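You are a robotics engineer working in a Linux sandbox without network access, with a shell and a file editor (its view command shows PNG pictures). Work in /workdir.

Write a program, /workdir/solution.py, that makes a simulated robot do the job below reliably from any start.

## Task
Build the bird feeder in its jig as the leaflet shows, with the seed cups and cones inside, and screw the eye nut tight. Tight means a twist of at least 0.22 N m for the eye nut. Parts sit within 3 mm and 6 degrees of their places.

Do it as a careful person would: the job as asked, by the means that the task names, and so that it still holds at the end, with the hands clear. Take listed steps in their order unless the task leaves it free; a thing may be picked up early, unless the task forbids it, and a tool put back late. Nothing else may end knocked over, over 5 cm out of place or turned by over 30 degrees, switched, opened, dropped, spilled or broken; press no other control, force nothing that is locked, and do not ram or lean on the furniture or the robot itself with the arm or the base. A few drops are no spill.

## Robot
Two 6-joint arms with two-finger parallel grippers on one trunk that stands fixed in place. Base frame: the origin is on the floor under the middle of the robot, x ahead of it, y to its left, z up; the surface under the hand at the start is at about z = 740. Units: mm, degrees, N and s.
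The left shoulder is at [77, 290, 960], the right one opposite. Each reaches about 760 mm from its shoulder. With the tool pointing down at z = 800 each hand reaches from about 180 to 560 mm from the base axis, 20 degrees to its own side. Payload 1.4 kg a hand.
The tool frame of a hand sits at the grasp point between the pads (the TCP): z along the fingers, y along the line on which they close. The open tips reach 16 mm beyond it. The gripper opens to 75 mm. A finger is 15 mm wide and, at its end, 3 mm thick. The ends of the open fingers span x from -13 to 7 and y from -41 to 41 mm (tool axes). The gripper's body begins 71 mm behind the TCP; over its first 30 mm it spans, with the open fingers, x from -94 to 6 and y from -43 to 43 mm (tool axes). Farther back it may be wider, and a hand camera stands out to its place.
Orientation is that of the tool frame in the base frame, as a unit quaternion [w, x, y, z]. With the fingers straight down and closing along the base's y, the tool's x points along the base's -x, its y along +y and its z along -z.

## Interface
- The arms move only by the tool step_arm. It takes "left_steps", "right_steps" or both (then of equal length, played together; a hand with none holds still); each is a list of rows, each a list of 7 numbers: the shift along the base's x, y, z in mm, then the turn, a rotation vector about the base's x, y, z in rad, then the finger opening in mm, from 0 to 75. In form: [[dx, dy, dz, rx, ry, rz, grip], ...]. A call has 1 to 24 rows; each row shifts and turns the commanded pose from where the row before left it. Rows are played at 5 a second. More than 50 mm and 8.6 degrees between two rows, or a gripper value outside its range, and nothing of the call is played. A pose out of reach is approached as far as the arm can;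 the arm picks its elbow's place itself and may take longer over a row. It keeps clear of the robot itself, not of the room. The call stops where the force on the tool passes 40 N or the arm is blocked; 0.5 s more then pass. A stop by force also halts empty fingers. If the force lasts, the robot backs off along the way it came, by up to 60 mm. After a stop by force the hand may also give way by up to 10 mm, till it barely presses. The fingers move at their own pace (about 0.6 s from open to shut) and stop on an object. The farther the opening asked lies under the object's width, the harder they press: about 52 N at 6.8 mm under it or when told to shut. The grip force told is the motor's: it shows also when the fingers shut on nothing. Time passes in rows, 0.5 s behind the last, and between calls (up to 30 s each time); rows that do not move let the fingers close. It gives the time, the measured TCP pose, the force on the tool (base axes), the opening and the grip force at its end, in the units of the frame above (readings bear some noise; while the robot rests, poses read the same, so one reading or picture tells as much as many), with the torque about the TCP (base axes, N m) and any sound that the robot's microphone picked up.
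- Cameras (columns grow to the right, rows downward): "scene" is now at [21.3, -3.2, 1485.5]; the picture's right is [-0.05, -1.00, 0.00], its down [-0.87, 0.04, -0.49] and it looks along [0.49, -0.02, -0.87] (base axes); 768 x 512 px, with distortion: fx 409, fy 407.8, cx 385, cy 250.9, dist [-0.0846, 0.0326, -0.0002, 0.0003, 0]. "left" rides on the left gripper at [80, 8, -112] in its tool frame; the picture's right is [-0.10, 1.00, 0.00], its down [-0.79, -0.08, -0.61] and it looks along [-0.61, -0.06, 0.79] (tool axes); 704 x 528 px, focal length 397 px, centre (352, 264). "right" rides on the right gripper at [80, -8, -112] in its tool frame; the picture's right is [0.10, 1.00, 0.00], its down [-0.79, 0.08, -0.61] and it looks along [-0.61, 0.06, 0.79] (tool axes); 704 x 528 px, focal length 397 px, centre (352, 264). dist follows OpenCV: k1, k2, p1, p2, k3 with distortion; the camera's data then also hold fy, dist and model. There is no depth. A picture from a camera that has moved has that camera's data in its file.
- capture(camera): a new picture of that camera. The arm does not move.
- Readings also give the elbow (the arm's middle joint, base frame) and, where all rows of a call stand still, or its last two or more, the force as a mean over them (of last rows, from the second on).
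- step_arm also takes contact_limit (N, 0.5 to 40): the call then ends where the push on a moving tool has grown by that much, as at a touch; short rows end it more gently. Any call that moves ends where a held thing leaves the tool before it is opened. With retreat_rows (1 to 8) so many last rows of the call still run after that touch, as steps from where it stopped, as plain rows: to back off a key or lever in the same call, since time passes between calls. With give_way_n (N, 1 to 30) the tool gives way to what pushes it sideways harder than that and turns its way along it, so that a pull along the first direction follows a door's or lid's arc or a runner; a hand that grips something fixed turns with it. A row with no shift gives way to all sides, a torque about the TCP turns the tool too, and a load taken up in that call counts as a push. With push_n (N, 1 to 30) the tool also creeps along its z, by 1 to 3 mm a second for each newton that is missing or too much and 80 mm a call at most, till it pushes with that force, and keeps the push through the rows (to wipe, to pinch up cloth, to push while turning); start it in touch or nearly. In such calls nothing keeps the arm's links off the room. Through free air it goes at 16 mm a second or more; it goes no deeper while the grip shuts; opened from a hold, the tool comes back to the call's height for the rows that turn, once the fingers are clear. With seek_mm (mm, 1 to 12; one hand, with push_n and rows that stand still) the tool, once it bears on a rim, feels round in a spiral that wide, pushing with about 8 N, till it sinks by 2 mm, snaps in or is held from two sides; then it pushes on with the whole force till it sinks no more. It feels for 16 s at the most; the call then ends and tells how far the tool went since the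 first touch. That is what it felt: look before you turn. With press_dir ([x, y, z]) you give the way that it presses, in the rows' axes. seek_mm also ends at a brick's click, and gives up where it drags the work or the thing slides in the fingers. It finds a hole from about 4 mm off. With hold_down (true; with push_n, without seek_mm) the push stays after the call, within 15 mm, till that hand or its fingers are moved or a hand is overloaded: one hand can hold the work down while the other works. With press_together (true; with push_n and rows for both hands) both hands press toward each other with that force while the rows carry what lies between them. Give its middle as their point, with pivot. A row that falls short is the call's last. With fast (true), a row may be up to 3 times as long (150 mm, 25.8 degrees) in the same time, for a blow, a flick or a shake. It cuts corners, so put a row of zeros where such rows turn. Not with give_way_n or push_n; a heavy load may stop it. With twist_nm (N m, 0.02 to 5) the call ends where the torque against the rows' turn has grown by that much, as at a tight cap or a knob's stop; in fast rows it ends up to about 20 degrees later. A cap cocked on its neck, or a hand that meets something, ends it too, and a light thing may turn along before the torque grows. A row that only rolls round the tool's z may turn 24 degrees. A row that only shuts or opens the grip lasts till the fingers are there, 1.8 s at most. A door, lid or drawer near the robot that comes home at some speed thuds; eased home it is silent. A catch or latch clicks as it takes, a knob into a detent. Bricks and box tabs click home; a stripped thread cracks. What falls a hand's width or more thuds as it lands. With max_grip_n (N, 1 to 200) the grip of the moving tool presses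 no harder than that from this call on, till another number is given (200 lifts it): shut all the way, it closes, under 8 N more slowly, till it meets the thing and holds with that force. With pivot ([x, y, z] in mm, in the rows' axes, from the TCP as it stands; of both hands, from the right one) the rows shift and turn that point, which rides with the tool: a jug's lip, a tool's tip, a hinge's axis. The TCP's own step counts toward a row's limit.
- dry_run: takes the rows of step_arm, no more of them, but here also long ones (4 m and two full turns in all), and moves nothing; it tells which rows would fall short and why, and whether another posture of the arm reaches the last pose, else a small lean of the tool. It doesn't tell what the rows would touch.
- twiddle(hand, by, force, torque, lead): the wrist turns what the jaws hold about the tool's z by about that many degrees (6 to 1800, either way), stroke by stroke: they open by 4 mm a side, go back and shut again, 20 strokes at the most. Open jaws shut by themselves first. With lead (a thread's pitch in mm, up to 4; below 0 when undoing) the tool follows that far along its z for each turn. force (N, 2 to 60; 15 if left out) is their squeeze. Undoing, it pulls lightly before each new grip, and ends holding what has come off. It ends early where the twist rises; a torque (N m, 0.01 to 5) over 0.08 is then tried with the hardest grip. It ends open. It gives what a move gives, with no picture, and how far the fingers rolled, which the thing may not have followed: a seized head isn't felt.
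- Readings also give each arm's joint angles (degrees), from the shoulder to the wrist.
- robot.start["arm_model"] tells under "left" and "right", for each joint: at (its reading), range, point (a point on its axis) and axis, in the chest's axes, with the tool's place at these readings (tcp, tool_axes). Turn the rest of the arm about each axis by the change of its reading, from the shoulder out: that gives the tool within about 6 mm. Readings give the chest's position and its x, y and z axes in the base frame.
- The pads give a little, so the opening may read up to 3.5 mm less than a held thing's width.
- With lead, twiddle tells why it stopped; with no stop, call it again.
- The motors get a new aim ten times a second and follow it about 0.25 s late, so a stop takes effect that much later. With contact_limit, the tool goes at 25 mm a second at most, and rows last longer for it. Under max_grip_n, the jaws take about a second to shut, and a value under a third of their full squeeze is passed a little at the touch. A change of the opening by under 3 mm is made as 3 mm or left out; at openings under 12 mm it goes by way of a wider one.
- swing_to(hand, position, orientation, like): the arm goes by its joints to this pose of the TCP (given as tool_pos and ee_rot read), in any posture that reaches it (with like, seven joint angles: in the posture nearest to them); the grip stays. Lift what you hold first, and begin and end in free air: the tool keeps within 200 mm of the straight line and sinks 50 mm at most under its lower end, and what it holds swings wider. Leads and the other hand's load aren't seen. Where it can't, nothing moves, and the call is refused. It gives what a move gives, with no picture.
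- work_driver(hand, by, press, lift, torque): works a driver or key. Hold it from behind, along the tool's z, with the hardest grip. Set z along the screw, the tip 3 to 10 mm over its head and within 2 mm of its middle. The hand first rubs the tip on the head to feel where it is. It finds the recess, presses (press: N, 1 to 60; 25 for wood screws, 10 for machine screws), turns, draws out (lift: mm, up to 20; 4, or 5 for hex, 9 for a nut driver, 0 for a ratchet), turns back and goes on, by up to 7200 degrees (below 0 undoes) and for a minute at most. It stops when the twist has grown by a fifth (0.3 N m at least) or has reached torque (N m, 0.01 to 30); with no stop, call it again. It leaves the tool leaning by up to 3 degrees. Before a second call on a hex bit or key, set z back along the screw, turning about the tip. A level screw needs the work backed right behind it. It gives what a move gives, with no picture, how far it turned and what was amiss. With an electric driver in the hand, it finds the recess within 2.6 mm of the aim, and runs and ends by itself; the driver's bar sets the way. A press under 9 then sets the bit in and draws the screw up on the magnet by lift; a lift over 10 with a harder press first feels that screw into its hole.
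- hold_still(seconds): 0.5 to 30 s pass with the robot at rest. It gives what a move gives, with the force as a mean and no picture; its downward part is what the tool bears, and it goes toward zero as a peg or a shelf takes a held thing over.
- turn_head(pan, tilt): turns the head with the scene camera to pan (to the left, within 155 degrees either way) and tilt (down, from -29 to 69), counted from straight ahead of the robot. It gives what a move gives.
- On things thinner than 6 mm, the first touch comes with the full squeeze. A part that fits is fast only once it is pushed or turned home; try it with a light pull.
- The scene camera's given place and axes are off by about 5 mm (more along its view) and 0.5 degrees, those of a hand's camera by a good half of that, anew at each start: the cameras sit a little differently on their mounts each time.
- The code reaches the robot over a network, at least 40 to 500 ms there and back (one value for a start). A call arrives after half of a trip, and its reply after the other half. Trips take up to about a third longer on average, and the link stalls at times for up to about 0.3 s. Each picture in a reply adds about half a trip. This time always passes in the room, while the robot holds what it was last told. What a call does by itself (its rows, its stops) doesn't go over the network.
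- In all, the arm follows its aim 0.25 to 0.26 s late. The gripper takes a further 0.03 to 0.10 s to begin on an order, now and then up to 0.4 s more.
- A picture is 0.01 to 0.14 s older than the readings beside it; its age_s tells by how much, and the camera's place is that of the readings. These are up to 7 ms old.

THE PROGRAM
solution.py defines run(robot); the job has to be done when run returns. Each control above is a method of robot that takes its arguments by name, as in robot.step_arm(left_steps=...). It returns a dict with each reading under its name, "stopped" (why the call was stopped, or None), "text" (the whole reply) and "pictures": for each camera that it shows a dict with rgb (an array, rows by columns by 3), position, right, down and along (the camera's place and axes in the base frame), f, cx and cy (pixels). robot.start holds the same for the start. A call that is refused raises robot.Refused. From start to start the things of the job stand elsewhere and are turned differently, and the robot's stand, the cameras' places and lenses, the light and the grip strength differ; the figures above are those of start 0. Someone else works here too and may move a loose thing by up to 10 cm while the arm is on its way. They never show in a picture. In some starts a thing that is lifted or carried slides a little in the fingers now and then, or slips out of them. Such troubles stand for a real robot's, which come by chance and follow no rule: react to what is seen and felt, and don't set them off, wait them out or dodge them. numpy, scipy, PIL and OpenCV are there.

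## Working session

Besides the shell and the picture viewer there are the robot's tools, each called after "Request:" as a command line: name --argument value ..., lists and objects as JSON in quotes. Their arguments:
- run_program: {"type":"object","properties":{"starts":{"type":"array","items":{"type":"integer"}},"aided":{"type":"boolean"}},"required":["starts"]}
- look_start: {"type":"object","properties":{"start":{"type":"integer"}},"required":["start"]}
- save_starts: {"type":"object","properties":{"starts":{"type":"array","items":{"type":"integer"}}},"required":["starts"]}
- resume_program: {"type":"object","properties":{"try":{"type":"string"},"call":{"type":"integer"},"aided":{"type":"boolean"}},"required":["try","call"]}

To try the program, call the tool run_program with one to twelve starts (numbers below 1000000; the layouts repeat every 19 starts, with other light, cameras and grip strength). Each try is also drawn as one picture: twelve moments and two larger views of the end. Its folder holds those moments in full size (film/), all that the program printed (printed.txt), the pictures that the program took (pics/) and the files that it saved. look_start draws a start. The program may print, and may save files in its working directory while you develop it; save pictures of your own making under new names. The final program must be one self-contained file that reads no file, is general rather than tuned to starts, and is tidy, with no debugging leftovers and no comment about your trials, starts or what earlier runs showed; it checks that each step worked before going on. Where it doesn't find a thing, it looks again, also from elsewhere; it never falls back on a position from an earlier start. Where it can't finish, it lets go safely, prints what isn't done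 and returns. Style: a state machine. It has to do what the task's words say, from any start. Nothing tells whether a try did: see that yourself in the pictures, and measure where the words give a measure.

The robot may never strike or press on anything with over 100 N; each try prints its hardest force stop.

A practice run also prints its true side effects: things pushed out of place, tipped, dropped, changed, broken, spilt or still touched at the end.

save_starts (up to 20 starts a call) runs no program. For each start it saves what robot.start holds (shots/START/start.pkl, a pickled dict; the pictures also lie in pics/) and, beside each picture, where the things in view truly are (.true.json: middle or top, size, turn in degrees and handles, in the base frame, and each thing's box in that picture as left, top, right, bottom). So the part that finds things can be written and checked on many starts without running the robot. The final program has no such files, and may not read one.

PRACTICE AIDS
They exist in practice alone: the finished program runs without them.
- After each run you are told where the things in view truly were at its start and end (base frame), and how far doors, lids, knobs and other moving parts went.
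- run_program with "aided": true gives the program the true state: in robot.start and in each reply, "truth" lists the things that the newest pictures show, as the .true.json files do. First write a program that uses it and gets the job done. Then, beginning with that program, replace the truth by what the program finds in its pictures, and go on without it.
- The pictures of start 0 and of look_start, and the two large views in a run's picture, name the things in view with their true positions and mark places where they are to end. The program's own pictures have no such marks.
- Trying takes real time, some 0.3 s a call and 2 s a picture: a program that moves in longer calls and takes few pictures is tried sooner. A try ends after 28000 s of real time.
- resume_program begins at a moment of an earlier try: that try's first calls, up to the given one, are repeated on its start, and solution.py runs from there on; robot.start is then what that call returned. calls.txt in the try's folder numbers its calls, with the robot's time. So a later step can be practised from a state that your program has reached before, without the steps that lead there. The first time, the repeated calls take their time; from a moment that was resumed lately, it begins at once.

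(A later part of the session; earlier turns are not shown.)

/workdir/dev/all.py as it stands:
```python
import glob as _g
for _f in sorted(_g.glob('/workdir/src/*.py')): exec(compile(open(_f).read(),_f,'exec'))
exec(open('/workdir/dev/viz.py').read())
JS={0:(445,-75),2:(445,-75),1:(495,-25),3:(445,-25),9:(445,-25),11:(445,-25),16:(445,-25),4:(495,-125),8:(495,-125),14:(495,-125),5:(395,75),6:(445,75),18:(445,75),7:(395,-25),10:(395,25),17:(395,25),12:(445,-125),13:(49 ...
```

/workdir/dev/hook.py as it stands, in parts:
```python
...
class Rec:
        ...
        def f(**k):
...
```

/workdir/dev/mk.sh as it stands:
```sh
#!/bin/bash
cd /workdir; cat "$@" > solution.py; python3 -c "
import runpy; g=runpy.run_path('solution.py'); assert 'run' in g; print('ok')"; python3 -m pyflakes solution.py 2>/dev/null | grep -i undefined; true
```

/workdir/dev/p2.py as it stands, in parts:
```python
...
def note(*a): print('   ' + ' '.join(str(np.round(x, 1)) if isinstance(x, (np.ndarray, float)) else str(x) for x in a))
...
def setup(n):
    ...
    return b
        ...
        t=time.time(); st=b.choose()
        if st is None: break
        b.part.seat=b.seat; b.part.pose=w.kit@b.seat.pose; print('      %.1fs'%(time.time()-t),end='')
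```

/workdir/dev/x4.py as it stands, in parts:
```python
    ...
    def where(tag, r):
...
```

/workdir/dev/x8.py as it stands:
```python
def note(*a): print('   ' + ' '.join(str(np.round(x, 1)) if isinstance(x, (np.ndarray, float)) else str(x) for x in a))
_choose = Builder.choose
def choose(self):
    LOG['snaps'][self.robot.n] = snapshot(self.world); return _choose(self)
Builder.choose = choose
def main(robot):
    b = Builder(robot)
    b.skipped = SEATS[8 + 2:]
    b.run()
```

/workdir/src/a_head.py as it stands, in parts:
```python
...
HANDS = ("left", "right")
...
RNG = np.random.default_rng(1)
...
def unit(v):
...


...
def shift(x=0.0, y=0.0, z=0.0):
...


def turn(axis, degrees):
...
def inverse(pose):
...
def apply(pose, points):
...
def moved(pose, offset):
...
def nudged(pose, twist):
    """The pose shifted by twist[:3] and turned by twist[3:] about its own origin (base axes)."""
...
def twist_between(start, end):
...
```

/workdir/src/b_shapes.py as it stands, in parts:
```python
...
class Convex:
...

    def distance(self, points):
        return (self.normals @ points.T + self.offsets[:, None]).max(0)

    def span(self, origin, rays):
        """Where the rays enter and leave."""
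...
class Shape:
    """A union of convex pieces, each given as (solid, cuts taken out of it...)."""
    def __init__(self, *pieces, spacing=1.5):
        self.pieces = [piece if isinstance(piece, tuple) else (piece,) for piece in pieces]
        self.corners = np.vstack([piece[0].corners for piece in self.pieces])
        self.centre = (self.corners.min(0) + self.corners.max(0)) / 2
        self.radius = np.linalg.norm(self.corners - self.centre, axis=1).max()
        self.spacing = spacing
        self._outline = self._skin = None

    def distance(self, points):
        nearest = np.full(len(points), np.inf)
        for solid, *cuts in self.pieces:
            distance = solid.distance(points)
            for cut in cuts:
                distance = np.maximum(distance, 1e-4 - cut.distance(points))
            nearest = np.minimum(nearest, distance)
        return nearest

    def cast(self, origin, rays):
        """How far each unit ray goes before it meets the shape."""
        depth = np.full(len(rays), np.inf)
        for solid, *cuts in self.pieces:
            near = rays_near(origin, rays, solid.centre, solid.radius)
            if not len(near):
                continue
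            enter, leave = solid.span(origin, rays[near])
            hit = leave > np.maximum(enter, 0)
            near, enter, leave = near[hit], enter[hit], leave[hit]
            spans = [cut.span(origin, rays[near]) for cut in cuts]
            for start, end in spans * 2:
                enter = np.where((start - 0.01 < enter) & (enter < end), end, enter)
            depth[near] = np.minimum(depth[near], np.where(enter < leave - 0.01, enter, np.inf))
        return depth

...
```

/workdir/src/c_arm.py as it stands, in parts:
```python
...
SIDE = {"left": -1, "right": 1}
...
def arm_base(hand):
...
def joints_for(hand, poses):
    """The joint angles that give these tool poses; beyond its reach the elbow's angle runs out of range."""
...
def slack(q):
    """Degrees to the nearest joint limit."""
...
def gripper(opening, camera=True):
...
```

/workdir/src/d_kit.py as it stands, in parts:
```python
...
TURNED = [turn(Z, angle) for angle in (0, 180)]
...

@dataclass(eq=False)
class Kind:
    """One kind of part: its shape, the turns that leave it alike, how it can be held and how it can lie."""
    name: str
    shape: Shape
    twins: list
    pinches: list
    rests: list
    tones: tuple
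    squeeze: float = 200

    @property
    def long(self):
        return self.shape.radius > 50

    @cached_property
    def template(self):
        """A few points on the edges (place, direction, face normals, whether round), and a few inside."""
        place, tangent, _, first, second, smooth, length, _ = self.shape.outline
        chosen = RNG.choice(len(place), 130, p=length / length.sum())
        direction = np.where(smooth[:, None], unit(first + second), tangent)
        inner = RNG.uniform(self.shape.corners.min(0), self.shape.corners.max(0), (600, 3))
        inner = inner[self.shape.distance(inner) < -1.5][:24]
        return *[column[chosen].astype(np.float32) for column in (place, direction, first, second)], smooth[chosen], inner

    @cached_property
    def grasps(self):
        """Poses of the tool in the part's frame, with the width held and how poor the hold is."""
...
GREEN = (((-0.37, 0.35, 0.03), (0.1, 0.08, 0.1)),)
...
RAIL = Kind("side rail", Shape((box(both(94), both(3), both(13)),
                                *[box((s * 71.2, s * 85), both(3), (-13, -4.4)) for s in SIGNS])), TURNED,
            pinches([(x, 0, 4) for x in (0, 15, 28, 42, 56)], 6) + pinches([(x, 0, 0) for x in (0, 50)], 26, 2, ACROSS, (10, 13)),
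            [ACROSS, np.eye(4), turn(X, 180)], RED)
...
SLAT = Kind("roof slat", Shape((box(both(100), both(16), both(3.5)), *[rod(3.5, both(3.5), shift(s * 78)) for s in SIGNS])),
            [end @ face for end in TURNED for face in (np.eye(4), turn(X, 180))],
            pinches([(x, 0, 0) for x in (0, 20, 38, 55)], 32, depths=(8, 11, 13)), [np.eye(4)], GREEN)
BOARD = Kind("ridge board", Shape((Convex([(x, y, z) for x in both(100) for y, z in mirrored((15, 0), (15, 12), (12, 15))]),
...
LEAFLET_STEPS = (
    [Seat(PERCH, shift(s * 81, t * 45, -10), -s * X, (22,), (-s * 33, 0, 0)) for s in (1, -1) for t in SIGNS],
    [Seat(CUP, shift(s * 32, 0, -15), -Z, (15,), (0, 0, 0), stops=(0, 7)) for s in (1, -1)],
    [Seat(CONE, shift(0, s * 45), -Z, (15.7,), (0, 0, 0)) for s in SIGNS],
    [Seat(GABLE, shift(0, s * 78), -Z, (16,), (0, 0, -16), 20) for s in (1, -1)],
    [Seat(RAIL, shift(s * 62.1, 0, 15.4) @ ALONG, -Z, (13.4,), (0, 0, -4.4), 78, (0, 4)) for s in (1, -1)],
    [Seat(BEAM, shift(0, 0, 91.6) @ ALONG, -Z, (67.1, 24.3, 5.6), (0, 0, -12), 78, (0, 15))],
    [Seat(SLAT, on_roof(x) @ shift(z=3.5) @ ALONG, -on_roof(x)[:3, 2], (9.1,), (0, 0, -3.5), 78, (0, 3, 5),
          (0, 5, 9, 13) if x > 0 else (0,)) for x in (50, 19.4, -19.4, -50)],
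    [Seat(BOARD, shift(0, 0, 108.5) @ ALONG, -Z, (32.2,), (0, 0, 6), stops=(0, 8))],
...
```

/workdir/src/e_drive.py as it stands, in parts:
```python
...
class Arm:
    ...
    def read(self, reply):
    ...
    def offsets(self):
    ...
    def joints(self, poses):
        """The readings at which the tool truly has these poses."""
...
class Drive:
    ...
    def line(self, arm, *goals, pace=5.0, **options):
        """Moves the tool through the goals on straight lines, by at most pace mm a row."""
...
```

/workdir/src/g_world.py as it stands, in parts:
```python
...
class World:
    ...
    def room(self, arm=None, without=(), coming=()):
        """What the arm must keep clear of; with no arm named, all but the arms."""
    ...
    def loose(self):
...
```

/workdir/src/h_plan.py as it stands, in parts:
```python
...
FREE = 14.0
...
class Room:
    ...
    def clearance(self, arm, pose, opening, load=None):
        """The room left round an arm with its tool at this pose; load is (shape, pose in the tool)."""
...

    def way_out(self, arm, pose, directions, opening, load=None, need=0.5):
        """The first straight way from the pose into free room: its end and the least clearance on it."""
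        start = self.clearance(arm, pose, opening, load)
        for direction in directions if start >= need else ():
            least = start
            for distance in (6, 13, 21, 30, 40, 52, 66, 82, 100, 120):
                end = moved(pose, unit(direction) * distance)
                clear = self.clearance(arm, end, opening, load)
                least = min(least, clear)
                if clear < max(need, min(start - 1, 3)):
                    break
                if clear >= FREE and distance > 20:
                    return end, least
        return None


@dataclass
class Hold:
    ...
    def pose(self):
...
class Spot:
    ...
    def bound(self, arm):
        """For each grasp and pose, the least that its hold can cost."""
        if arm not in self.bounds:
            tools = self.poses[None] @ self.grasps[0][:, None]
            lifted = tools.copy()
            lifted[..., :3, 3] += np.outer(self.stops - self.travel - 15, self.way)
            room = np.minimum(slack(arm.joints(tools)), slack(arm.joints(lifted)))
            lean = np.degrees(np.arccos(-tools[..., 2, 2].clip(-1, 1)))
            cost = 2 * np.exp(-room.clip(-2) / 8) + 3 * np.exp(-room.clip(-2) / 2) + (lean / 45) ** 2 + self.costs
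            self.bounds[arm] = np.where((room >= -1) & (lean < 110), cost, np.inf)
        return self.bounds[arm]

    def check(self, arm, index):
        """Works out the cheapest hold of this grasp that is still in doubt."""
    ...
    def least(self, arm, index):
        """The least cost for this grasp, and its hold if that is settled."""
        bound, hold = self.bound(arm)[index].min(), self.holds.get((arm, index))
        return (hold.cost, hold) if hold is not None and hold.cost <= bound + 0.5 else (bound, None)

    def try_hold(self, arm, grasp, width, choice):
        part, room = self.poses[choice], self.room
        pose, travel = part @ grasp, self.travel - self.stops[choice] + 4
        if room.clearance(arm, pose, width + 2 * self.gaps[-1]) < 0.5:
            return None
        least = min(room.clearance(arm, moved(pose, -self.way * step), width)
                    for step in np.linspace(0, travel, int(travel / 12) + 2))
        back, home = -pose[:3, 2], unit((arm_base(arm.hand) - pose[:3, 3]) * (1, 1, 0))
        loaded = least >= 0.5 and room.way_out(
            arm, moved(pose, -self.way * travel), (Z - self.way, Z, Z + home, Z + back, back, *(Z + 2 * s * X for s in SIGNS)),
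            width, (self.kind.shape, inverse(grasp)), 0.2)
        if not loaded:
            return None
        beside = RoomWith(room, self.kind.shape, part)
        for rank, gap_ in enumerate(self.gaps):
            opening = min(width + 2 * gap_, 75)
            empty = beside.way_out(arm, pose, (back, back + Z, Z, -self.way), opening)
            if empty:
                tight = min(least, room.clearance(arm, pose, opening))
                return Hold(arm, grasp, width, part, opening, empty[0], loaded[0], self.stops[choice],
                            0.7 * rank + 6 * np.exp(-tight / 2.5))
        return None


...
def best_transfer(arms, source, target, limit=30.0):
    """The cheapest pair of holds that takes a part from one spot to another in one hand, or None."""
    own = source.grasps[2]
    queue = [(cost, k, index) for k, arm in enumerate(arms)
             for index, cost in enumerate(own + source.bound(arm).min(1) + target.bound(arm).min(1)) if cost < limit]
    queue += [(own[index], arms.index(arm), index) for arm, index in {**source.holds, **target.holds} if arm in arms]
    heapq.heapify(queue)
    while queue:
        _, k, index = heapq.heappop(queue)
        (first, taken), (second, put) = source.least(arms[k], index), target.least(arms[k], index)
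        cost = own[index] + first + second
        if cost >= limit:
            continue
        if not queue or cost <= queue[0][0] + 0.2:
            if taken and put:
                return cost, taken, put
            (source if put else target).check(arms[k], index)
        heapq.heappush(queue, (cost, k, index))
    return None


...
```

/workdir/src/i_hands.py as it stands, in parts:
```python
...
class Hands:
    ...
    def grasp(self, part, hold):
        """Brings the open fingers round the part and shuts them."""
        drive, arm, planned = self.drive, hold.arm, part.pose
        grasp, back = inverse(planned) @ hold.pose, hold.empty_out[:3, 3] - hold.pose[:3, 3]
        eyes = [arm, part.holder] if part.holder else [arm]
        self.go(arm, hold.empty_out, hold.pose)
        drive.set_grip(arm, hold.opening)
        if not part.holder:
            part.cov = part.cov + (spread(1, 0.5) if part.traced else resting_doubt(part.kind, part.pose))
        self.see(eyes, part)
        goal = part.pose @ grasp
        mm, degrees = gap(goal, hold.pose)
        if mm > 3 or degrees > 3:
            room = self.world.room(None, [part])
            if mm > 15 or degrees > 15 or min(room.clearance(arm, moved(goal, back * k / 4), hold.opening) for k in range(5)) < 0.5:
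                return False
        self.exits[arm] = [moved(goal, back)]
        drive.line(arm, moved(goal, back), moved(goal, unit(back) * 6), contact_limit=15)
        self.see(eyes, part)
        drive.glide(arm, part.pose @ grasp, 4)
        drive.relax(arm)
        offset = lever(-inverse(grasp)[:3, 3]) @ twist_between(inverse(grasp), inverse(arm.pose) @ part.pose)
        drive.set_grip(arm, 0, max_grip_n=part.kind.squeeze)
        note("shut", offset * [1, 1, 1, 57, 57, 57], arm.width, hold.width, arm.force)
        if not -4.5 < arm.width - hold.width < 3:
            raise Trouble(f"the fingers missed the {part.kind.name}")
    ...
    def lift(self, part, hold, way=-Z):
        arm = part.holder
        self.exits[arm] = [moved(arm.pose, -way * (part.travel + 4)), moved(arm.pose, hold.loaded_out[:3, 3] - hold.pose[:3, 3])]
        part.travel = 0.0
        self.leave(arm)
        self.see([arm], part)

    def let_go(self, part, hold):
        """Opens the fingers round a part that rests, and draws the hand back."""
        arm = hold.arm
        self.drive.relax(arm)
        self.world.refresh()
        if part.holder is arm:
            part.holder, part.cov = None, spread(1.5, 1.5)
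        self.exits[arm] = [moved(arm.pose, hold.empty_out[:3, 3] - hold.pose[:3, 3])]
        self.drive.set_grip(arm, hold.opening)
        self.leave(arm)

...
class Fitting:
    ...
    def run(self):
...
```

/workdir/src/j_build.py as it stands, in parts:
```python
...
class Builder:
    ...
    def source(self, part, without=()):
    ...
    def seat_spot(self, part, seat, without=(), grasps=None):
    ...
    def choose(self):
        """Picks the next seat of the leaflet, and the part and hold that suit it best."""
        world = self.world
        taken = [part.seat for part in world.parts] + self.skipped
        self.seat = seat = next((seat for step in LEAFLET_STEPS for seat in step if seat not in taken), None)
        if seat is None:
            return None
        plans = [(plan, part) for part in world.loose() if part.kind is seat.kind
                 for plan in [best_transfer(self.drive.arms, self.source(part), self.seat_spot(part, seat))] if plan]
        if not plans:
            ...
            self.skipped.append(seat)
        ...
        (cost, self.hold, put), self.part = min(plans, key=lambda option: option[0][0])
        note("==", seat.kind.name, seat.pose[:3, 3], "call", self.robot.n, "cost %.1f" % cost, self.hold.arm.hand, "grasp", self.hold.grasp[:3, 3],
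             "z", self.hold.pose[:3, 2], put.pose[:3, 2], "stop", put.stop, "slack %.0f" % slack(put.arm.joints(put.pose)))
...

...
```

```bash
cd /workdir; sed -i 's/        if st is None: break/        if st is None: break\n        if st==b.choose: continue/' dev/p2.py; export OMP_NUM_THREADS=1; (python3 dev/p2.py "[13]" > /tmp/a.txt 2>&1 &); python3 dev/p2.py "[5]" 2>&1 | cut -c1-170; sleep 5; cut -c1-170 /tmp/a.txt
```

```text
===== 5 (395, 75)
   NO PLAN perch [ 81. -45. -10.]
   NO PLAN perch [ 81.  45. -10.]
   NO PLAN perch [-81. -45. -10.]
   NO PLAN perch [-81.  45. -10.]
   == seed cup [ 32.   0. -15.] call 0 cost 2.7 left grasp [ 0.5  0.  36. ] z [-0.2  0.1 -1. ] [-0.1 -0.2 -1. ] stop 0 slack 32
      5.4s   == seed cup [-32.   0. -15.] call 0 cost 2.8 left grasp [-0.5  0.  36. ] z [-0.1 -0.1 -1. ] [ 0.1  0.2 -1. ] stop 0 slack 39
      2.4s   == cone [  0. -45.   0.] call 0 cost 1.3 left grasp [-1.3  0.  26. ] z [ 0. -0. -1.] [-0. -0. -1.] stop 0 slack 24
      8.3s   == cone [ 0. 45.  0.] call 0 cost 3.6 right grasp [-1.9  0.  25.8] z [-0.3  0.4 -0.9] [ 0.5 -0.1 -0.9] stop 0 slack 12
      6.2s   == gable [ 0. 78.  0.] call 0 cost 1.0 left grasp [26.3  0.  79.1] z [ 0.3 -0.  -0.9] [ 0.3 -0.  -0.9] stop 0 slack 47
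      0.7s   == gable [  0. -78.   0.] call 0 cost 0.4 right grasp [ 2.5  0.  71.6] z [ 0.2 -0.  -1. ] [ 0.2 -0.  -1. ] stop 0 slack 30
      0.1s   == side rail [62.1  0.  15.4] call 0 cost 2.7 right grasp [18.3  0.   9.2] z [ 0.3 -0.  -0.9] [ 0.   0.3 -0.9] stop 0 slack 25
      2.1s   == side rail [-62.1   0.   15.4] call 0 cost 2.4 right grasp [17.3  0.   9.7] z [ 0.2 -0.  -1. ] [ 0.   0.2 -1. ] stop 0 slack 38
      1.5s   == ridge beam [ 0.   0.  91.6] call 0 cost 3.0 right grasp [-4.1  0.   7.5] z [ 0.5 -0.2 -0.8] [ 0.   0.5 -0.9] stop 0 slack 42
      1.5s   == roof slat [51.3  0.  90. ] call 0 cost 5.4 left grasp [ 9.9 -0.   8.4] z [ 0.8 -0.  -0.6] [-0.2 -0.8 -0.6] stop 0 slack 18
      16.6s   == roof slat [ 20.7   0.  102.4] call 0 cost 13.4 left grasp [ 40.2   0.  -12.8] z [ 0.2  0.  -1. ] [-0.2 -0.2 -1. ] stop 5 slack 11
      11.2s   == roof slat [-20.7   0.  102.4] call 0 cost 5.3 left grasp [ 17.8  -0.  -12.8] z [ 0.2 -0.  -1. ] [ 0.4 -0.2 -0.9] stop 5 slack 52
      17.5s   NO PLAN roof slat [-51.3   0.   90. ]
   == ridge board [  0.    0.  108.5] call 0 cost 10.0 left grasp [18.1  0.  18. ] z [ 0.  0. -1.] [ 0.  0. -1.] stop 8 slack 15
      4.4s   == spacer [  0.    0.  128.5] call 0 cost 8.3 left grasp [ -2.4   0.  -12.8] z [-0.1 -0.1 -1. ] [-0.  -0.2 -1. ] stop 6 slack 16
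      32.0s   == eye nut [  0.    0.  144.7] call 0 cost 9.6 right grasp [ 0.  11.   6.7] z [-0.2  0.1 -1. ] [ 0.  1. -0.] stop 0 slack 17
      0.8s
===== 13 (495, 25)
   NO PLAN perch [ 81. -45. -10.]
   == perch [ 81.  45. -10.] call 0 cost 6.8 left grasp [-0.4  0.  -8.4] z [ 0.5 -0.  -0.9] [ 0.5 -0.  -0.9] stop 0 slack 39
      2.5s   == perch [-81. -45. -10.] call 0 cost 4.9 left grasp [8.9 0.  9.2] z [ 0.3 -0.  -0.9] [ 0.3 -0.  -0.9] stop 0 slack 51
      6.6s   == perch [-81.  45. -10.] call 0 cost 4.9 left grasp [8.9 0.  9.2] z [ 0.3 -0.  -0.9] [ 0.3 -0.  -0.9] stop 0 slack 61
      2.2s   == seed cup [ 32.   0. -15.] call 0 cost 5.6 left grasp [-3.2  0.  35.4] z [ 0.3 -0.4 -0.9] [-0.1 -0.5 -0.9] stop 0 slack 18
      5.0s   == seed cup [-32.   0. -15.] call 0 cost 2.8 left grasp [ 0.5  0.  36. ] z [ 0.1 -0.1 -1. ] [ 0.1  0.1 -1. ] stop 0 slack 22
      1.6s   == cone [  0. -45.   0.] call 0 cost 2.3 left grasp [-0.2  0.  26.1] z [-0.2 -0.  -1. ] [ 0.2  0.1 -1. ] stop 0 slack 7
      2.4s   == cone [ 0. 45.  0.] call 0 cost 1.7 left grasp [-1.3  0.  26. ] z [-0.  0. -1.] [ 0.  0. -1.] stop 0 slack 16
      0.8s   == gable [ 0. 78.  0.] call 0 cost 2.2 right grasp [25.9  0.  78.4] z [ 0.6 -0.  -0.8] [ 0.6 -0.  -0.8] stop 0 slack 31
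      1.0s   == gable [  0. -78.   0.] call 0 cost 0.7 right grasp [ 2.3  0.  71.1] z [ 0.3 -0.  -0.9] [ 0.3 -0.  -0.9] stop 0 slack 37
      0.2s   NO PLAN side rail [62.1  0.  15.4]
   == side rail [-62.1   0.   15.4] call 0 cost 2.5 right grasp [17.3  0.   9.7] z [ 0.2 -0.  -1. ] [ 0.   0.2 -1. ] stop 0 slack 29
      2.8s   == ridge beam [ 0.   0.  91.6] call 0 cost 3.0 right grasp [34.9  0.   6.8] z [ 0.5 -0.3 -0.8] [ 0.   0.6 -0.8] stop 0 slack 39
      0.9s   NO PLAN roof slat [51.3  0.  90. ]
   == roof slat [ 20.7   0.  102.4] call 0 cost 15.8 left grasp [47.9 -0.   8.4] z [ 0.8 -0.  -0.6] [-0.1 -0.8 -0.6] stop 5 slack 20
      15.2s   == roof slat [-20.7   0.  102.4] call 0 cost 5.3 left grasp [ 17.8  -0.  -12.8] z [ 0.2 -0.  -1. ] [ 0.4 -0.2 -0.9] stop 5 slack 42
      20.1s   NO PLAN roof slat [-51.3   0.   90. ]
   == ridge board [  0.    0.  108.5] call 0 cost 6.3 left grasp [-6.1  0.  16.3] z [ 0.5  0.  -0.9] [-0.  -0.5 -0.9] stop 8 slack 20
      1.5s   == spacer [  0.    0.  128.5] call 0 cost 10.4 right grasp [ -6.4  -0.  -11.3] z [ 0.2 -0.4 -0.9] [ 0.4  0.4 -0.9] stop 6 slack 36
      21.6s   == eye nut [  0.    0.  144.7] call 0 cost 8.1 right grasp [ 0.   9.4 12.8] z [ 0.5 -0.3 -0.8] [ 0.7 -0.4 -0.5] stop 0 slack 15
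      2.1s
```

```bash
cd /workdir; cat > dev/p3.py <<'E'
__name__='x'; exec(open('/workdir/dev/p2.py').read())
SEATS = [s for step in LEAFLET_STEPS for s in step]
def upto(n,k):
    b=setup(n); w=b.world
    for seat in SEATS[:k]:
        p=next(p for p in w.loose() if p.kind is seat.kind); p.seat=seat; p.pose=w.kit@seat.pose
    return b
def feasible(spot,arm):
    out={}
    for i in range(len(spot.grasps[0])):
        while True:
            c,h=spot.least(arm,i)
            if h or c>40: break
            spot.check(arm,i)
        if h: out[i]=h
    return out
def d(h): return 'g%s z%s gz%s c%.1f st%d sl%d'%(h.grasp[:3,3].round(),h.pose[:3,2].round(1),h.grasp[:3,2].round(1),h.cost,h.stop,slack(h.arm.joints(h.pose)))
for n,k in eval(sys.argv[1]):
    b=upto(n,k); seat=SEATS[k]; part=[p for p in b.world.loose() if p.kind is seat.kind][-1]; print('==',n,seat.kind.name,seat.pose[:3,3])
    for arm in b.drive.arms:
        S,T=feasible(b.source(part),arm),feasible(b.seat_spot(part,seat),arm)
        print(arm.hand,len(S),len(T),len(set(S)&set(T)),'of',len(part.kind.grasps[0]))
        for name,H in (('src',S),('tgt',T)):
            for h in sorted(H.values(),key=lambda h:h.cost)[:2]: print('    ',name,d(h))
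E
export OMP_NUM_THREADS=1; (python3 dev/p3.py "[(13,10),(13,13)]" > /tmp/a.txt 2>&1 &); python3 dev/p3.py "[(5,0),(5,16)]" 2>&1 | cut -c1-170; sleep 5; cut -c1-170 /tmp/a.txt
```

```text
== 5 perch [ 81. -45. -10.]
left 6 34 0 of 576
     src g[  2.   0. -10.] z[-0.3 -0.  -0.9] gz[0.3 0.  0.9] c3.3 st0 sl39
     src g[ 2.  0. 10.] z[-0.3  0.  -0.9] gz[ 0.3  0.  -0.9] c3.3 st0 sl39
     tgt g[ 8.  0. -9.] z[ 0.3 -0.  -0.9] gz[0.3 0.  0.9] c0.3 st0 sl47
     tgt g[8. 0. 9.] z[ 0.3  0.  -0.9] gz[ 0.3  0.  -0.9] c0.3 st0 sl47
right 0 30 0 of 576
     tgt g[13.  0. -8.] z[ 0.5 -0.  -0.9] gz[0.5 0.  0.9] c0.6 st0 sl45
     tgt g[13.  0.  8.] z[ 0.5  0.  -0.9] gz[ 0.5  0.  -0.9] c0.6 st0 sl45
== 5 roof slat [-51.31   0.    90.04]
left 224 0 0 of 619
     src g[ 20.   0. -13.] z[ 0.  0. -1.] gz[0. 0. 1.] c0.2 st0 sl42
     src g[20. -0. 13.] z[-0.  0. -1.] gz[ 0.  0. -1.] c0.2 st0 sl42
right 0 0 0 of 619
```

```bash
cd /workdir; cut -c1-170 /tmp/a.txt; cat > /tmp/prof.py <<'E'
import sys; sys.argv=['x','[]']
exec(open('/workdir/dev/p3.py').read())
import cProfile,pstats
b=upto(5,15); b.skipped=[]
for k in (SLAT,): k.grasps
cProfile.run('b.choose()','/tmp/p'); pstats.Stats('/tmp/p').sort_stats('cumtime').print_stats(14)
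E
OMP_NUM_THREADS=1 python3 /tmp/prof.py | cut -c1-150 | tail -22
```

```text
== 13 side rail [62.1  0.  15.4]
left 0 0 0 of 882
right 102 0 0 of 882
     src g[-2.  0. 10.] z[ 0.2  0.  -1. ] gz[ 0.2  0.  -1. ] c0.1 st0 sl38
     src g[ 2.  0. 10.] z[ 0.2 -0.  -1. ] gz[-0.2  0.  -1. ] c0.1 st0 sl38
== 13 roof slat [51.31  0.   90.04]
left 208 94 0 of 619
     src g[ 20.   0. -13.] z[ 0.  0. -1.] gz[0. 0. 1.] c0.4 st0 sl23
     src g[20. -0. 13.] z[-0.  0. -1.] gz[ 0.  0. -1.] c0.4 st0 sl23
     tgt g[12.  0. -5.] z[-0.1 -0.9 -0.3] gz[-0.9  0.   0.3] c4.6 st0 sl12
     tgt g[-12.  -0.  -5.] z[-0.1 -0.9 -0.3] gz[0.9 0.  0.3] c4.6 st0 sl12
right 0 92 0 of 619
     tgt g[ 8. -0. -5.] z[-0.1  0.9 -0.3] gz[0.9 0.  0.3] c4.4 st0 sl15
     tgt g[8. 0. 5.] z[-0.1  0.9 -0.3] gz[ 0.9  0.  -0.3] c4.4 st0 sl15
         7955515 function calls (7952175 primitive calls) in 15.955 seconds

   Ordered by: cumulative time
   List reduced from 241 to 14 due to restriction <14>

   ncalls  tottime  percall  cumtime  percall filename:lineno(function)
        1    0.000    0.000   15.956   15.956 {built-in method builtins.exec}
        1    0.000    0.000   15.956   15.956 <string>:1(<module>)
        1    0.001    0.001   15.956   15.956 /workdir/src/j_build.py:78(choose)
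        2    0.012    0.006   15.249    7.624 /workdir/src/h_plan.py:152(best_transfer)
     1834    0.011    0.000   15.168    0.008 /workdir/src/h_plan.py:101(check)
     1834    0.045    0.000   15.154    0.008 /workdir/src/h_plan.py:117(try_hold)
    12344    0.529    0.000   14.906    0.001 /workdir/src/h_plan.py:29(clearance)
     1416    0.030    0.000   10.691    0.008 /workdir/src/h_plan.py:44(way_out)
    16418    1.753    0.000    9.424    0.001 /workdir/src/h_plan.py:20(clear_of)
   147828    1.180    0.000    8.384    0.000 /workdir/src/b_shapes.py:73(distance)
   871828    4.886    0.000    6.908    0.000 /workdir/src/b_shapes.py:22(distance)
     4098    0.016    0.000    3.969    0.001 /workdir/src/h_plan.py:148(clear_of)
  1067464    2.131    0.000    2.131    0.000 {method 'reduce' of 'numpy.ufunc' objects}
   871964    0.279    0.000    2.023    0.000 {method 'max' of 'numpy.ndarray' objects}
```

```bash
cd /workdir; cat > /tmp/k.py <<'E'
import sys; sys.argv=['x','[]']
exec(open('/workdir/dev/p3.py').read())
b=upto(13,13); part=[p for p in b.world.loose() if p.kind is SLAT][-1]; arm=b.drive.arms[0]
S=feasible(b.source(part),arm)
from collections import defaultdict
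L=defaultdict(list)
for i,h in S.items(): L[round(np.degrees(np.arctan2(h.pose[0,2],-h.pose[2,2])))].append(h.cost)
print({k:(len(v),round(min(v),1)) for k,v in sorted(L.items())})
for J in ((495,25),(495,-125),(445,-75),(445,75)):
  for seat in (SEATS[13],SEATS[10]):
    print(J,seat.kind.name)
    for hand in HANDS:
      for roll in (0,6,12,22) if seat.kind is SLAT else (0,):
        row=[]
        for lean in range(0,90,10):
            best=-99
            for x in (0,20,38,55):
              for flip in TURNED:
                s=-SIDE[hand]
                T=shift(*J,778)@seat.pose@turn(X,-roll)@shift(s*x)@turn(Y,180+s*lean)@flip@shift(z=-11)
                best=max(best,slack(joints_for(hand,T)))
            row.append(round(best))
        if hand=='left' or seat.kind is RAIL: print('  ',hand,roll,row)
E
OMP_NUM_THREADS=1 python3 /tmp/k.py
```

```text
{-10: (6, np.float64(3.3)), 0: (24, np.float64(0.4)), 10: (36, np.float64(0.4)), 20: (36, np.float64(0.6)), 30: (36, np.float64(1.0)), 40: (36, np.float64(1.5)), 50: (34, np.float64(2.0))}
(495, 25) roof slat
   left 0 [-83, -68, -53, -39, -26, -12, 9, 11, 4]
   left 6 [-64, -50, -36, -24, -12, 8, 14, 13, 5]
   left 12 [-45, -32, -19, -3, 11, 14, 22, 14, 6]
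   left 22 [-14, 6, 10, 13, 24, 34, 26, 16, 8]
(495, 25) side rail
   left 0 [1, 7, 10, 21, 31, 35, 26, 16, 8]
   right 0 [-22, -1, 4, 6, 23, 34, 28, 19, 12]
(495, -125) roof slat
   left 0 [-99, -99, -90, -67, -44, -21, -20, 13, 17]
   left 6 [-99, -95, -73, -51, -30, -11, -19, 19, 18]
   left 12 [-99, -77, -55, -35, -17, -11, 3, 22, 19]
   left 22 [-68, -47, -27, -10, -7, 8, 30, 27, 22]
(495, -125) side rail
   left 0 [-62, -42, -24, -9, -6, 11, 29, 27, 21]
   right 0 [15, 19, 22, 26, 31, 33, 22, 13, 3]
(445, -75) roof slat
   left 0 [-75, -55, -35, -15, -2, -6, 22, 17, 14]
   left 6 [-58, -38, -19, -2, -3, 20, 26, 19, 16]
   left 12 [-41, -22, -3, -3, 13, 34, 28, 22, 17]
   left 22 [-13, -6, -4, 23, 38, 41, 33, 25, 19]
(445, -75) side rail
   left 0 [-8, -5, 6, 29, 42, 41, 32, 25, 19]
   right 0 [20, 27, 34, 40, 44, 34, 24, 14, 4]
(445, 75) roof slat
   left 0 [-31, -25, -21, -6, 5, 13, 17, 13, 3]
   left 6 [-23, -11, -2, 7, 13, 17, 21, 12, 3]
   left 12 [-5, 3, 10, 15, 19, 27, 22, 12, 3]
   left 22 [8, 16, 22, 28, 36, 34, 24, 14, 5]
(445, 75) side rail
   left 0 [20, 27, 34, 40, 44, 34, 24, 14, 4]
   right 0 [-8, -5, 6, 29, 42, 41, 32, 25, 19]
```

```bash
cd /workdir; python3 - <<'E'
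s=open('src/b_shapes.py').read()
old=s[s.index('        self.spacing = spacing'):s.index('    def cast(self')]
s=s.replace(old,'''        self.spacing = spacing
        self._outline = self._skin = None
        solids = [solid for piece in self.pieces for solid in piece]
        self.planes = np.vstack([np.c_[solid.normals, solid.offsets] for solid in solids])
        self.first_planes = np.cumsum([0] + [len(solid.offsets) for solid in solids[:-1]])
        self.first_solids = np.cumsum([0] + [len(piece) for piece in self.pieces[:-1]])
        self.is_cut = np.array([k > 0 for piece in self.pieces for k in range(len(piece))])

    def distance(self, points):
        """How far each point is outside the shape, at the least."""
        if len(points) > 3000:
            return np.concatenate([self.distance(some) for some in np.array_split(points, len(points) // 2000 + 1)])
        heights = points @ self.planes[:, :3].T + self.planes[:, 3]
        distances = np.maximum.reduceat(heights, self.first_planes, axis=1)
        if self.is_cut.any():
            distances = np.maximum.reduceat(np.where(self.is_cut, 1e-4 - distances, distances), self.first_solids, axis=1)
        return distances.min(1)

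''')
s=s.replace('''    def distance(self, points):
        return (self.normals @ points.T + self.offsets[:, None]).max(0)

''','')
open('src/b_shapes.py','w').write(s)
E
cat > /tmp/t.py <<'E'
exec(open('/workdir/dev/all.py').read())
g=gripper(30); print(g.planes.shape,len(g.wire),len(g.skin))
import timeit
def alt(s,points):
    h=s.planes[:,:3]@points.T+s.planes[:,3:]
    return np.maximum.reduceat(h,s.first_planes,axis=0).min(0)
def old(s,points):
    n=np.full(len(points),np.inf)
    for solid, in s.pieces: n=np.minimum(n,(solid.normals@points.T+solid.offsets[:,None]).max(0))
    return n
# padded
m=max(len(p[0].offsets) for p in g.pieces); P=np.array([np.resize(np.c_[p[0].normals,p[0].offsets],(m,4)) for p in g.pieces],np.float32).transpose(1,0,2).reshape(-1,4); print(m)
def pad(s,points):
    return (P[:,:3]@points.T.astype(np.float32)+P[:,3:]).reshape(m,len(s.pieces),-1).max(0).min(0)
for n in (20,200,1500):
    p=RNG.normal(0,50,(n,3))
    print(n,[round(timeit.timeit(lambda:f(g,p),number=100)*1e4) for f in (Shape.distance,alt,old,pad)],'us')
E
OMP_NUM_THREADS=1 python3 /tmp/t.py
```

```text
(132, 4) 528 2997
12
20 [15, 14, 73, 8] us
200 [101, 92, 97, 21] us
1500 [755, 712, 224, 159] us
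```

```bash
cd /workdir; python3 - <<'E'
s=open('src/b_shapes.py').read()
old=s[s.index('        self.planes = np.vstack'):s.index('    def cast(self')]
s=s.replace(old,'''        self.faces = max(len(solid.offsets) for solid in solids)
        self.planes = np.float32([np.resize(np.c_[solid.normals, solid.offsets], (self.faces, 4)) for solid in solids]) \\
            .transpose(1, 0, 2).reshape(-1, 4)
        self.first_solids = np.cumsum([0] + [len(piece) for piece in self.pieces[:-1]])
        self.is_cut = np.array([[k > 0] for piece in self.pieces for k in range(len(piece))])

    def distance(self, points):
        """How far each point is outside the shape, at the least."""
        if len(points) > 3000:
            return np.concatenate([self.distance(some) for some in np.array_split(points, len(points) // 2000 + 1)])
        heights = self.planes[:, :3] @ points.T.astype(np.float32) + self.planes[:, 3:]
        distances = heights.reshape(self.faces, len(self.is_cut), -1).max(0) if len(points) else heights
        if len(self.is_cut) > len(self.pieces):
            distances = np.maximum.reduceat(np.where(self.is_cut, 1e-3 - distances, distances), self.first_solids)
        return distances.min(0)

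''')
open('src/b_shapes.py','w').write(s)

s=open('src/h_plan.py').read()
old=s[s.index('    def way_out('):s.index('@dataclass\nclass Hold')]
s=s.replace(old,'''    def way_out(self, arm, pose, directions, opening, load=None, need=0.5):
        """The first straight way from the pose into free room, if need be with the tool leaning more and more: its end."""
        start = self.clearance(arm, pose, opening, load)
        level = unit(np.cross(pose[:3, 3] - arm_base(arm.hand), Z))
        for lean, direction in itertools.product((0, 0.003), directions) if start >= need else ():
            for distance in (6, 13, 21, 30, 40, 52, 66, 82, 100, 120):
                end = nudged(pose, np.r_[unit(direction), lean * level] * distance)
                clear = self.clearance(arm, end, opening, load)
                if clear < max(need, min(start - 1, 3)):
                    break
                if clear >= FREE and distance > 20:
                    return end
        return None


''')
s=s.replace('''        if not loaded:
            return None
''','''        if loaded is None:
            return None
''').replace("loaded = least >= 0.5 and room.way_out(","if least < 0.5:\n            return None\n        loaded = room.way_out(")
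s=s.replace("            if empty:\n","            if empty is not None:\n").replace("empty[0], loaded[0],","empty, loaded,")
s=s.replace("np.outer(self.stops - self.travel - 15, self.way)","np.outer(self.stops - self.travel - 6, self.way)")
s=s.replace('''    while queue:
        _, k, index = heapq.heappop(queue)
        (first, taken), (second, put) = source.least(arms[k], index), target.least(arms[k], index)
        cost = own[index] + first + second
        if cost >= limit:
            continue
        if not queue or cost <= queue[0][0] + 0.2:
            if taken and put:
                return cost, taken, put
            (source if put else target).check(arms[k], index)
        heapq.heappush(queue, (cost, k, index))
    return None
''','''    best, patience = None, 0.2
    while queue and queue[0][0] + patience < limit:
        _, k, index = heapq.heappop(queue)
        (first, taken), (second, put) = source.least(arms[k], index), target.least(arms[k], index)
        cost = own[index] + first + second
        if taken and put:
            if cost < limit:
                best, limit = (cost, taken, put), cost
        elif cost < limit:
            if not queue or cost <= queue[0][0] + 0.2:
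                (source if put else target).check(arms[k], index)
                patience += 0.03 * bool(best)
            heapq.heappush(queue, (cost, k, index))
    return best
''')
s=s.replace('''        return (hold.cost, hold) if hold is not None and hold.cost <= bound + 0.5 else (bound, None)''',
'''        return (hold.cost, hold) if hold is not None and hold.cost <= bound + 0.5 + 0.2 * hold.cost else (bound, None)''')
s=s.replace('''    @property
    def pose(self):
        return self.part @ self.grasp
''','''    @property
    def pose(self):
        return self.part @ self.grasp

    def outside(self, pose, loaded):
        """The end of the way out when the tool truly holds at this pose."""
        return nudged(pose, twist_between(self.pose, self.loaded_out if loaded else self.empty_out))
''')
open('src/h_plan.py','w').write(s)

s=open('src/i_hands.py').read()
s=s.replace('''        grasp, back = inverse(planned) @ hold.pose, hold.empty_out[:3, 3] - hold.pose[:3, 3]
''','''        grasp, back = inverse(planned) @ hold.pose, twist_between(hold.pose, hold.empty_out)
''')
s=s.replace("moved(goal, back * k / 4)","nudged(goal, back * k / 4)").replace("self.exits[arm] = [moved(goal, back)]","self.exits[arm] = [nudged(goal, back)]")
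s=s.replace("drive.line(arm, moved(goal, back), moved(goal, unit(back) * 6), contact_limit=15)","drive.line(arm, nudged(goal, back), nudged(goal, back * 6 / np.linalg.norm(back[:3])), contact_limit=15)")
s=s.replace("moved(arm.pose, hold.loaded_out[:3, 3] - hold.pose[:3, 3])","hold.outside(arm.pose, True)").replace("moved(arm.pose, hold.empty_out[:3, 3] - hold.pose[:3, 3])","hold.outside(arm.pose, False)")
open('src/i_hands.py','w').write(s)

s=open('src/d_kit.py').read()
s=s.replace("32, depths=(8, 11, 13)), [np.eye(4)], GREEN)","32, depths=(8, 11, 13, 14.3)), [np.eye(4)], GREEN)").replace("(9.1,), (0, 0, -3.5), 78, (0, 3, 5),","(9.1,), (0, 0, -3.5), 78, (0, 3.5, 6.2),").replace("(0, 5, 9, 13) if x > 0","(0, 6, 11) if x > 0")
open('src/d_kit.py','w').write(s)

s=open('src/j_build.py').read()
old=s[s.index('        plans = [(plan, part)'):s.index('        note("==",')]
s=s.replace(old,'''        target, best = self.seat_spot(None, seat), None
        for part in world.loose():
            if part.kind is seat.kind:
                plan = best_transfer(self.drive.arms, self.source(part), target, best[0] - 1 if best else 30)
                if plan:
                    best, self.part = plan, part
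        if not best:
            note("NO PLAN", seat.kind.name, seat.pose[:3, 3])
            self.skipped.append(seat)
            return self.choose
        cost, self.hold, put = best
''')
open('src/j_build.py','w').write(s)
E
export OMP_NUM_THREADS=1; (python3 dev/p2.py "[13]" > /tmp/a.txt 2>&1 &); python3 dev/p2.py "[0]" 2>&1 | cut -c1-170; sleep 10; cut -c1-170 /tmp/a.txt | tail -13
```

```text
===== 0 (445, -75)
   == perch [ 81. -45. -10.] call 0 cost 5.9 right grasp [ 1.1  0.  -9.2] z [ 0.3 -0.  -0.9] [ 0.3 -0.  -0.9] stop 0 slack 51
      1.6s   == perch [ 81.  45. -10.] call 0 cost 6.9 right grasp [1.1 0.  9.2] z [ 0.3  0.  -0.9] [ 0.3  0.  -0.9] stop 0 slack 29
      1.4s   == perch [-81. -45. -10.] call 0 cost 6.8 left grasp [7.2 0.  9.8] z [ 0.2 -0.  -1. ] [ 0.2 -0.  -1. ] stop 0 slack 20
      2.2s   NO PLAN perch [-81.  45. -10.]
   == seed cup [ 32.   0. -15.] call 0 cost 5.0 left grasp [ 1.9  0.  35.8] z [-0.1  0.3 -0.9] [-0.1 -0.3 -0.9] stop 0 slack 6
      1.6s   == seed cup [-32.   0. -15.] call 0 cost 4.2 left grasp [ 0.5  0.  36. ] z [-0.1 -0.1 -1. ] [ 0.1  0.1 -1. ] stop 0 slack 9
      2.2s   == cone [  0. -45.   0.] call 0 cost 1.7 right grasp [ 0.2  0.  26.1] z [-0.1 -0.  -1. ] [-0.2  0.  -1. ] stop 0 slack 14
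      1.2s   == cone [ 0. 45.  0.] call 0 cost 1.0 right grasp [-1.3  0.  26. ] z [-0.  0. -1.] [-0.  0. -1.] stop 0 slack 19
      0.5s   == gable [ 0. 78.  0.] call 0 cost 0.8 right grasp [26.5  0.  79.6] z [ 0.2 -0.  -1. ] [ 0.2 -0.  -1. ] stop 0 slack 23
      0.6s   == gable [  0. -78.   0.] call 0 cost 0.4 right grasp [-2.5  0.  71.6] z [ 0.2  0.  -1. ] [ 0.2  0.  -1. ] stop 0 slack 37
      0.1s   == side rail [62.1  0.  15.4] call 0 cost 2.6 right grasp [17.3  0.   9.7] z [ 0.2 -0.  -1. ] [ 0.   0.2 -1. ] stop 0 slack 24
      1.8s   == side rail [-62.1   0.   15.4] call 0 cost 2.4 right grasp [17.3  0.   9.7] z [ 0.2 -0.  -1. ] [ 0.   0.2 -1. ] stop 0 slack 46
      0.9s   == ridge beam [ 0.   0.  91.6] call 0 cost 3.7 right grasp [2.5 0.  2.6] z [ 0.2 -0.2 -1. ] [ 0.   0.2 -1. ] stop 0 slack 23
      0.9s   == roof slat [51.3  0.  90. ] call 0 cost 7.9 right grasp [11.4  0.  -6.8] z [ 0.8 -0.  -0.6] [-0.2  0.8 -0.6] stop 0.0 slack 18
      8.7s   == roof slat [ 20.7   0.  102.4] call 0 cost 14.3 left grasp [28.9 -0.  11.2] z [ 0.6 -0.  -0.8] [-0.1 -0.6 -0.8] stop 6.2 slack 17
      3.6s   == roof slat [-20.7   0.  102.4] call 0 cost 4.9 left grasp [ 17.9  -0.  -14.1] z [ 0.2 -0.  -1. ] [ 0.4 -0.2 -0.9] stop 0.0 slack 32
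      13.3s   NO PLAN roof slat [-51.3   0.   90. ]
   == ridge board [  0.    0.  108.5] call 0 cost 8.5 left grasp [42.1  0.  16.3] z [ 0.4  0.4 -0.8] [-0.  -0.5 -0.9] stop 8 slack 28
      1.4sTraceback (most recent call last):
  File "/workdir/dev/p2.py", line 15, in <module>
    t=time.time(); st=b.choose()
                      ~~~~~~~~^^
  File "/workdir/src/j_build.py", line 88, in choose
    plan = best_transfer(self.drive.arms, self.source(part), target, best[0] - 1 if best else 30)
  File "/workdir/src/h_plan.py", line 174, in best_transfer
    (source if put else target).check(arms[k], index)
    ~~~~~~~~~~~~~~~~~~~~~~~~~~~~~~~~~^^^^^^^^^^^^^^^^
  File "/workdir/src/h_plan.py", line 108, in check
    hold = self.try_hold(arm, self.grasps[0][index], self.grasps[1][index], choice)
  File "/workdir/src/h_plan.py", line 130, in try_hold
    loaded = room.way_out(
        arm, moved(pose, -self.way * travel), (Z - self.way, Z, Z + home, Z + back, back, *(Z + 2 * s * X for s in SIGNS)),
        width, (self.kind.shape, inverse(grasp)), 0.2)
  File "/workdir/src/h_plan.py", line 46, in way_out
    start = self.clearance(arm, pose, opening, load)
  File "/workdir/src/h_plan.py", line 36, in clearance
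    nearest = min(nearest, self.clear_of(load[0], pose @ load[1]))
                           ~~~~~~~~~~~~~^^^^^^^^^^^^^^^^^^^^^^^^^
  File "/workdir/src/h_plan.py", line 24, in clear_of
    near[near] = shape.distance(apply(back, self.cells[near])) < reach
                 ~~~~~~~~~~~~~~^^^^^^^^^^^^^^^^^^^^^^^^^^^^^^^
  File "/workdir/src/b_shapes.py", line 83, in distance
    distances = np.maximum.reduceat(np.where(self.is_cut, 1e-3 - distances, distances), self.first_solids)
                                    ~~~~~~~~^^^^^^^^^^^^^^^^^^^^^^^^^^^^^^^^^^^^^^^^^^
ValueError: operands could not be broadcast together with shapes (2,1) (52,0) (52,0) 
        width, (self.kind.shape, inverse(grasp)), 0.2)
  File "/workdir/src/h_plan.py", line 46, in way_out
    start = self.clearance(arm, pose, opening, load)
  File "/workdir/src/h_plan.py", line 36, in clearance
    nearest = min(nearest, self.clear_of(load[0], pose @ load[1]))
                           ~~~~~~~~~~~~~^^^^^^^^^^^^^^^^^^^^^^^^^
  File "/workdir/src/h_plan.py", line 24, in clear_of
    near[near] = shape.distance(apply(back, self.cells[near])) < reach
                 ~~~~~~~~~~~~~~^^^^^^^^^^^^^^^^^^^^^^^^^^^^^^^
  File "/workdir/src/b_shapes.py", line 83, in distance
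    distances = np.maximum.reduceat(np.where(self.is_cut, 1e-3 - distances, distances), self.first_solids)
                                    ~~~~~~~~^^^^^^^^^^^^^^^^^^^^^^^^^^^^^^^^^^^^^^^^^^
ValueError: operands could not be broadcast together with shapes (2,1) (52,0) (52,0) 
```

```bash
cd /workdir; sed -i 's/distances = heights.reshape(self.faces, len(self.is_cut), -1).max(0) if len(points) else heights/distances = heights.reshape(self.faces, len(self.is_cut), len(points)).max(0)/' src/b_shapes.py; cat > /tmp/k.py <<'E'
import sys; sys.argv=['x','[]']
exec(open('/workdir/dev/p3.py').read())
b=upto(0,16); seat=SEATS[16]; T=b.seat_spot(None,seat); arm=b.drive.arms[0]; B=T.bound(arm); R=[]
for i,j in zip(*np.where(B<12)):
    p=T.poses[j]@T.grasps[0][i]; R.append((T.room.clearance(arm,p,36),T.stops[j],T.grasps[0][i][:3,3],T.grasps[0][i][:3,2],i,j))
R.sort(key=lambda r:-r[0])
for r in R[:5]: print(r)
i,j=R[0][-2:]; p=T.poses[j]@T.grasps[0][i]; pts=T.room.points; d=gripper(36).distance(apply(inverse(p),pts)); print(apply(inverse(p),pts[d.argmin()]),apply(inverse(b.world.kit),pts[d.argmin()]))
print(T.try_hold(arm,T.grasps[0][i],32,j))
E
OMP_NUM_THREADS=1 python3 /tmp/k.py
```

```text
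(np.float32(0.8999996), np.float64(6.2), array([ -0.36,   0.  , -14.3 ]), array([0., 0., 1.]), np.int64(151), np.int64(9))
(np.float32(0.8999996), np.float64(6.2), array([  0.36,  -0.  , -14.3 ]), array([0., 0., 1.]), np.int64(152), np.int64(11))
(np.float32(0.8999996), np.float64(6.2), array([ 0.36,  0.  , 14.3 ]), array([ 0.,  0., -1.]), np.int64(177), np.int64(10))
(np.float32(0.8999996), np.float64(6.2), array([-0.36, -0.  , 14.3 ]), array([ 0.,  0., -1.]), np.int64(178), np.int64(8))
(np.float32(0.8999996), np.float64(6.2), array([ 19.64,   0.  , -14.3 ]), array([0., 0., 1.]), np.int64(355), np.int64(9))
[ 3.09 19.62 17.  ] [-34.43   2.73 100.64]
Hold(arm=<x.Arm object at 0x7ff82ea2b620>, grasp=array([[  1.  ,   0.  ,   0.  ,  -0.36],
       [  0.  ,   1.  ,   0.  ,   0.  ],
       [  0.  ,   0.  ,   1.  , -14.3 ],
       [  0.  ,   0.  ,   0.  ,   1.  ]]), width=32, part=array([[  0.  ,   0.93,   0.37, 391.37],
       [  1.  ,  -0.  ,  -0.  , -75.  ],
       [  0.  ,   0.37,  -0.93, 873.79],
       [  0.  ,   0.  ,   0.  ,   1.  ]]), opening=40, empty_out=array([[  0.  ,   0.93,   0.37, 378.14],
       [  1.  ,  -0.  ,  -0.  , -75.36],
       [  0.  ,   0.37,  -0.93, 906.52],
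       [  0.  ,   0.  ,   0.  ,   1.  ]]), loaded_out=array([[  0.  ,   0.93,   0.37, 379.42],
       [  1.  ,  -0.  ,  -0.  , -75.36],
       [  0.  ,   0.37,  -0.93, 914.06],
       [  0.  ,   0.  ,   0.  ,   1.  ]]), stop=np.float64(6.2), cost=np.float32(4.186059))
```

```bash
cd /workdir; sed -i 's/b.skipped = SEATS\[8 + 2:\]/b.skipped = SEATS[13:]/' dev/x8.py; dev/mk.sh src/*.py dev/hook.py dev/x8.py
```

```text
ok
```

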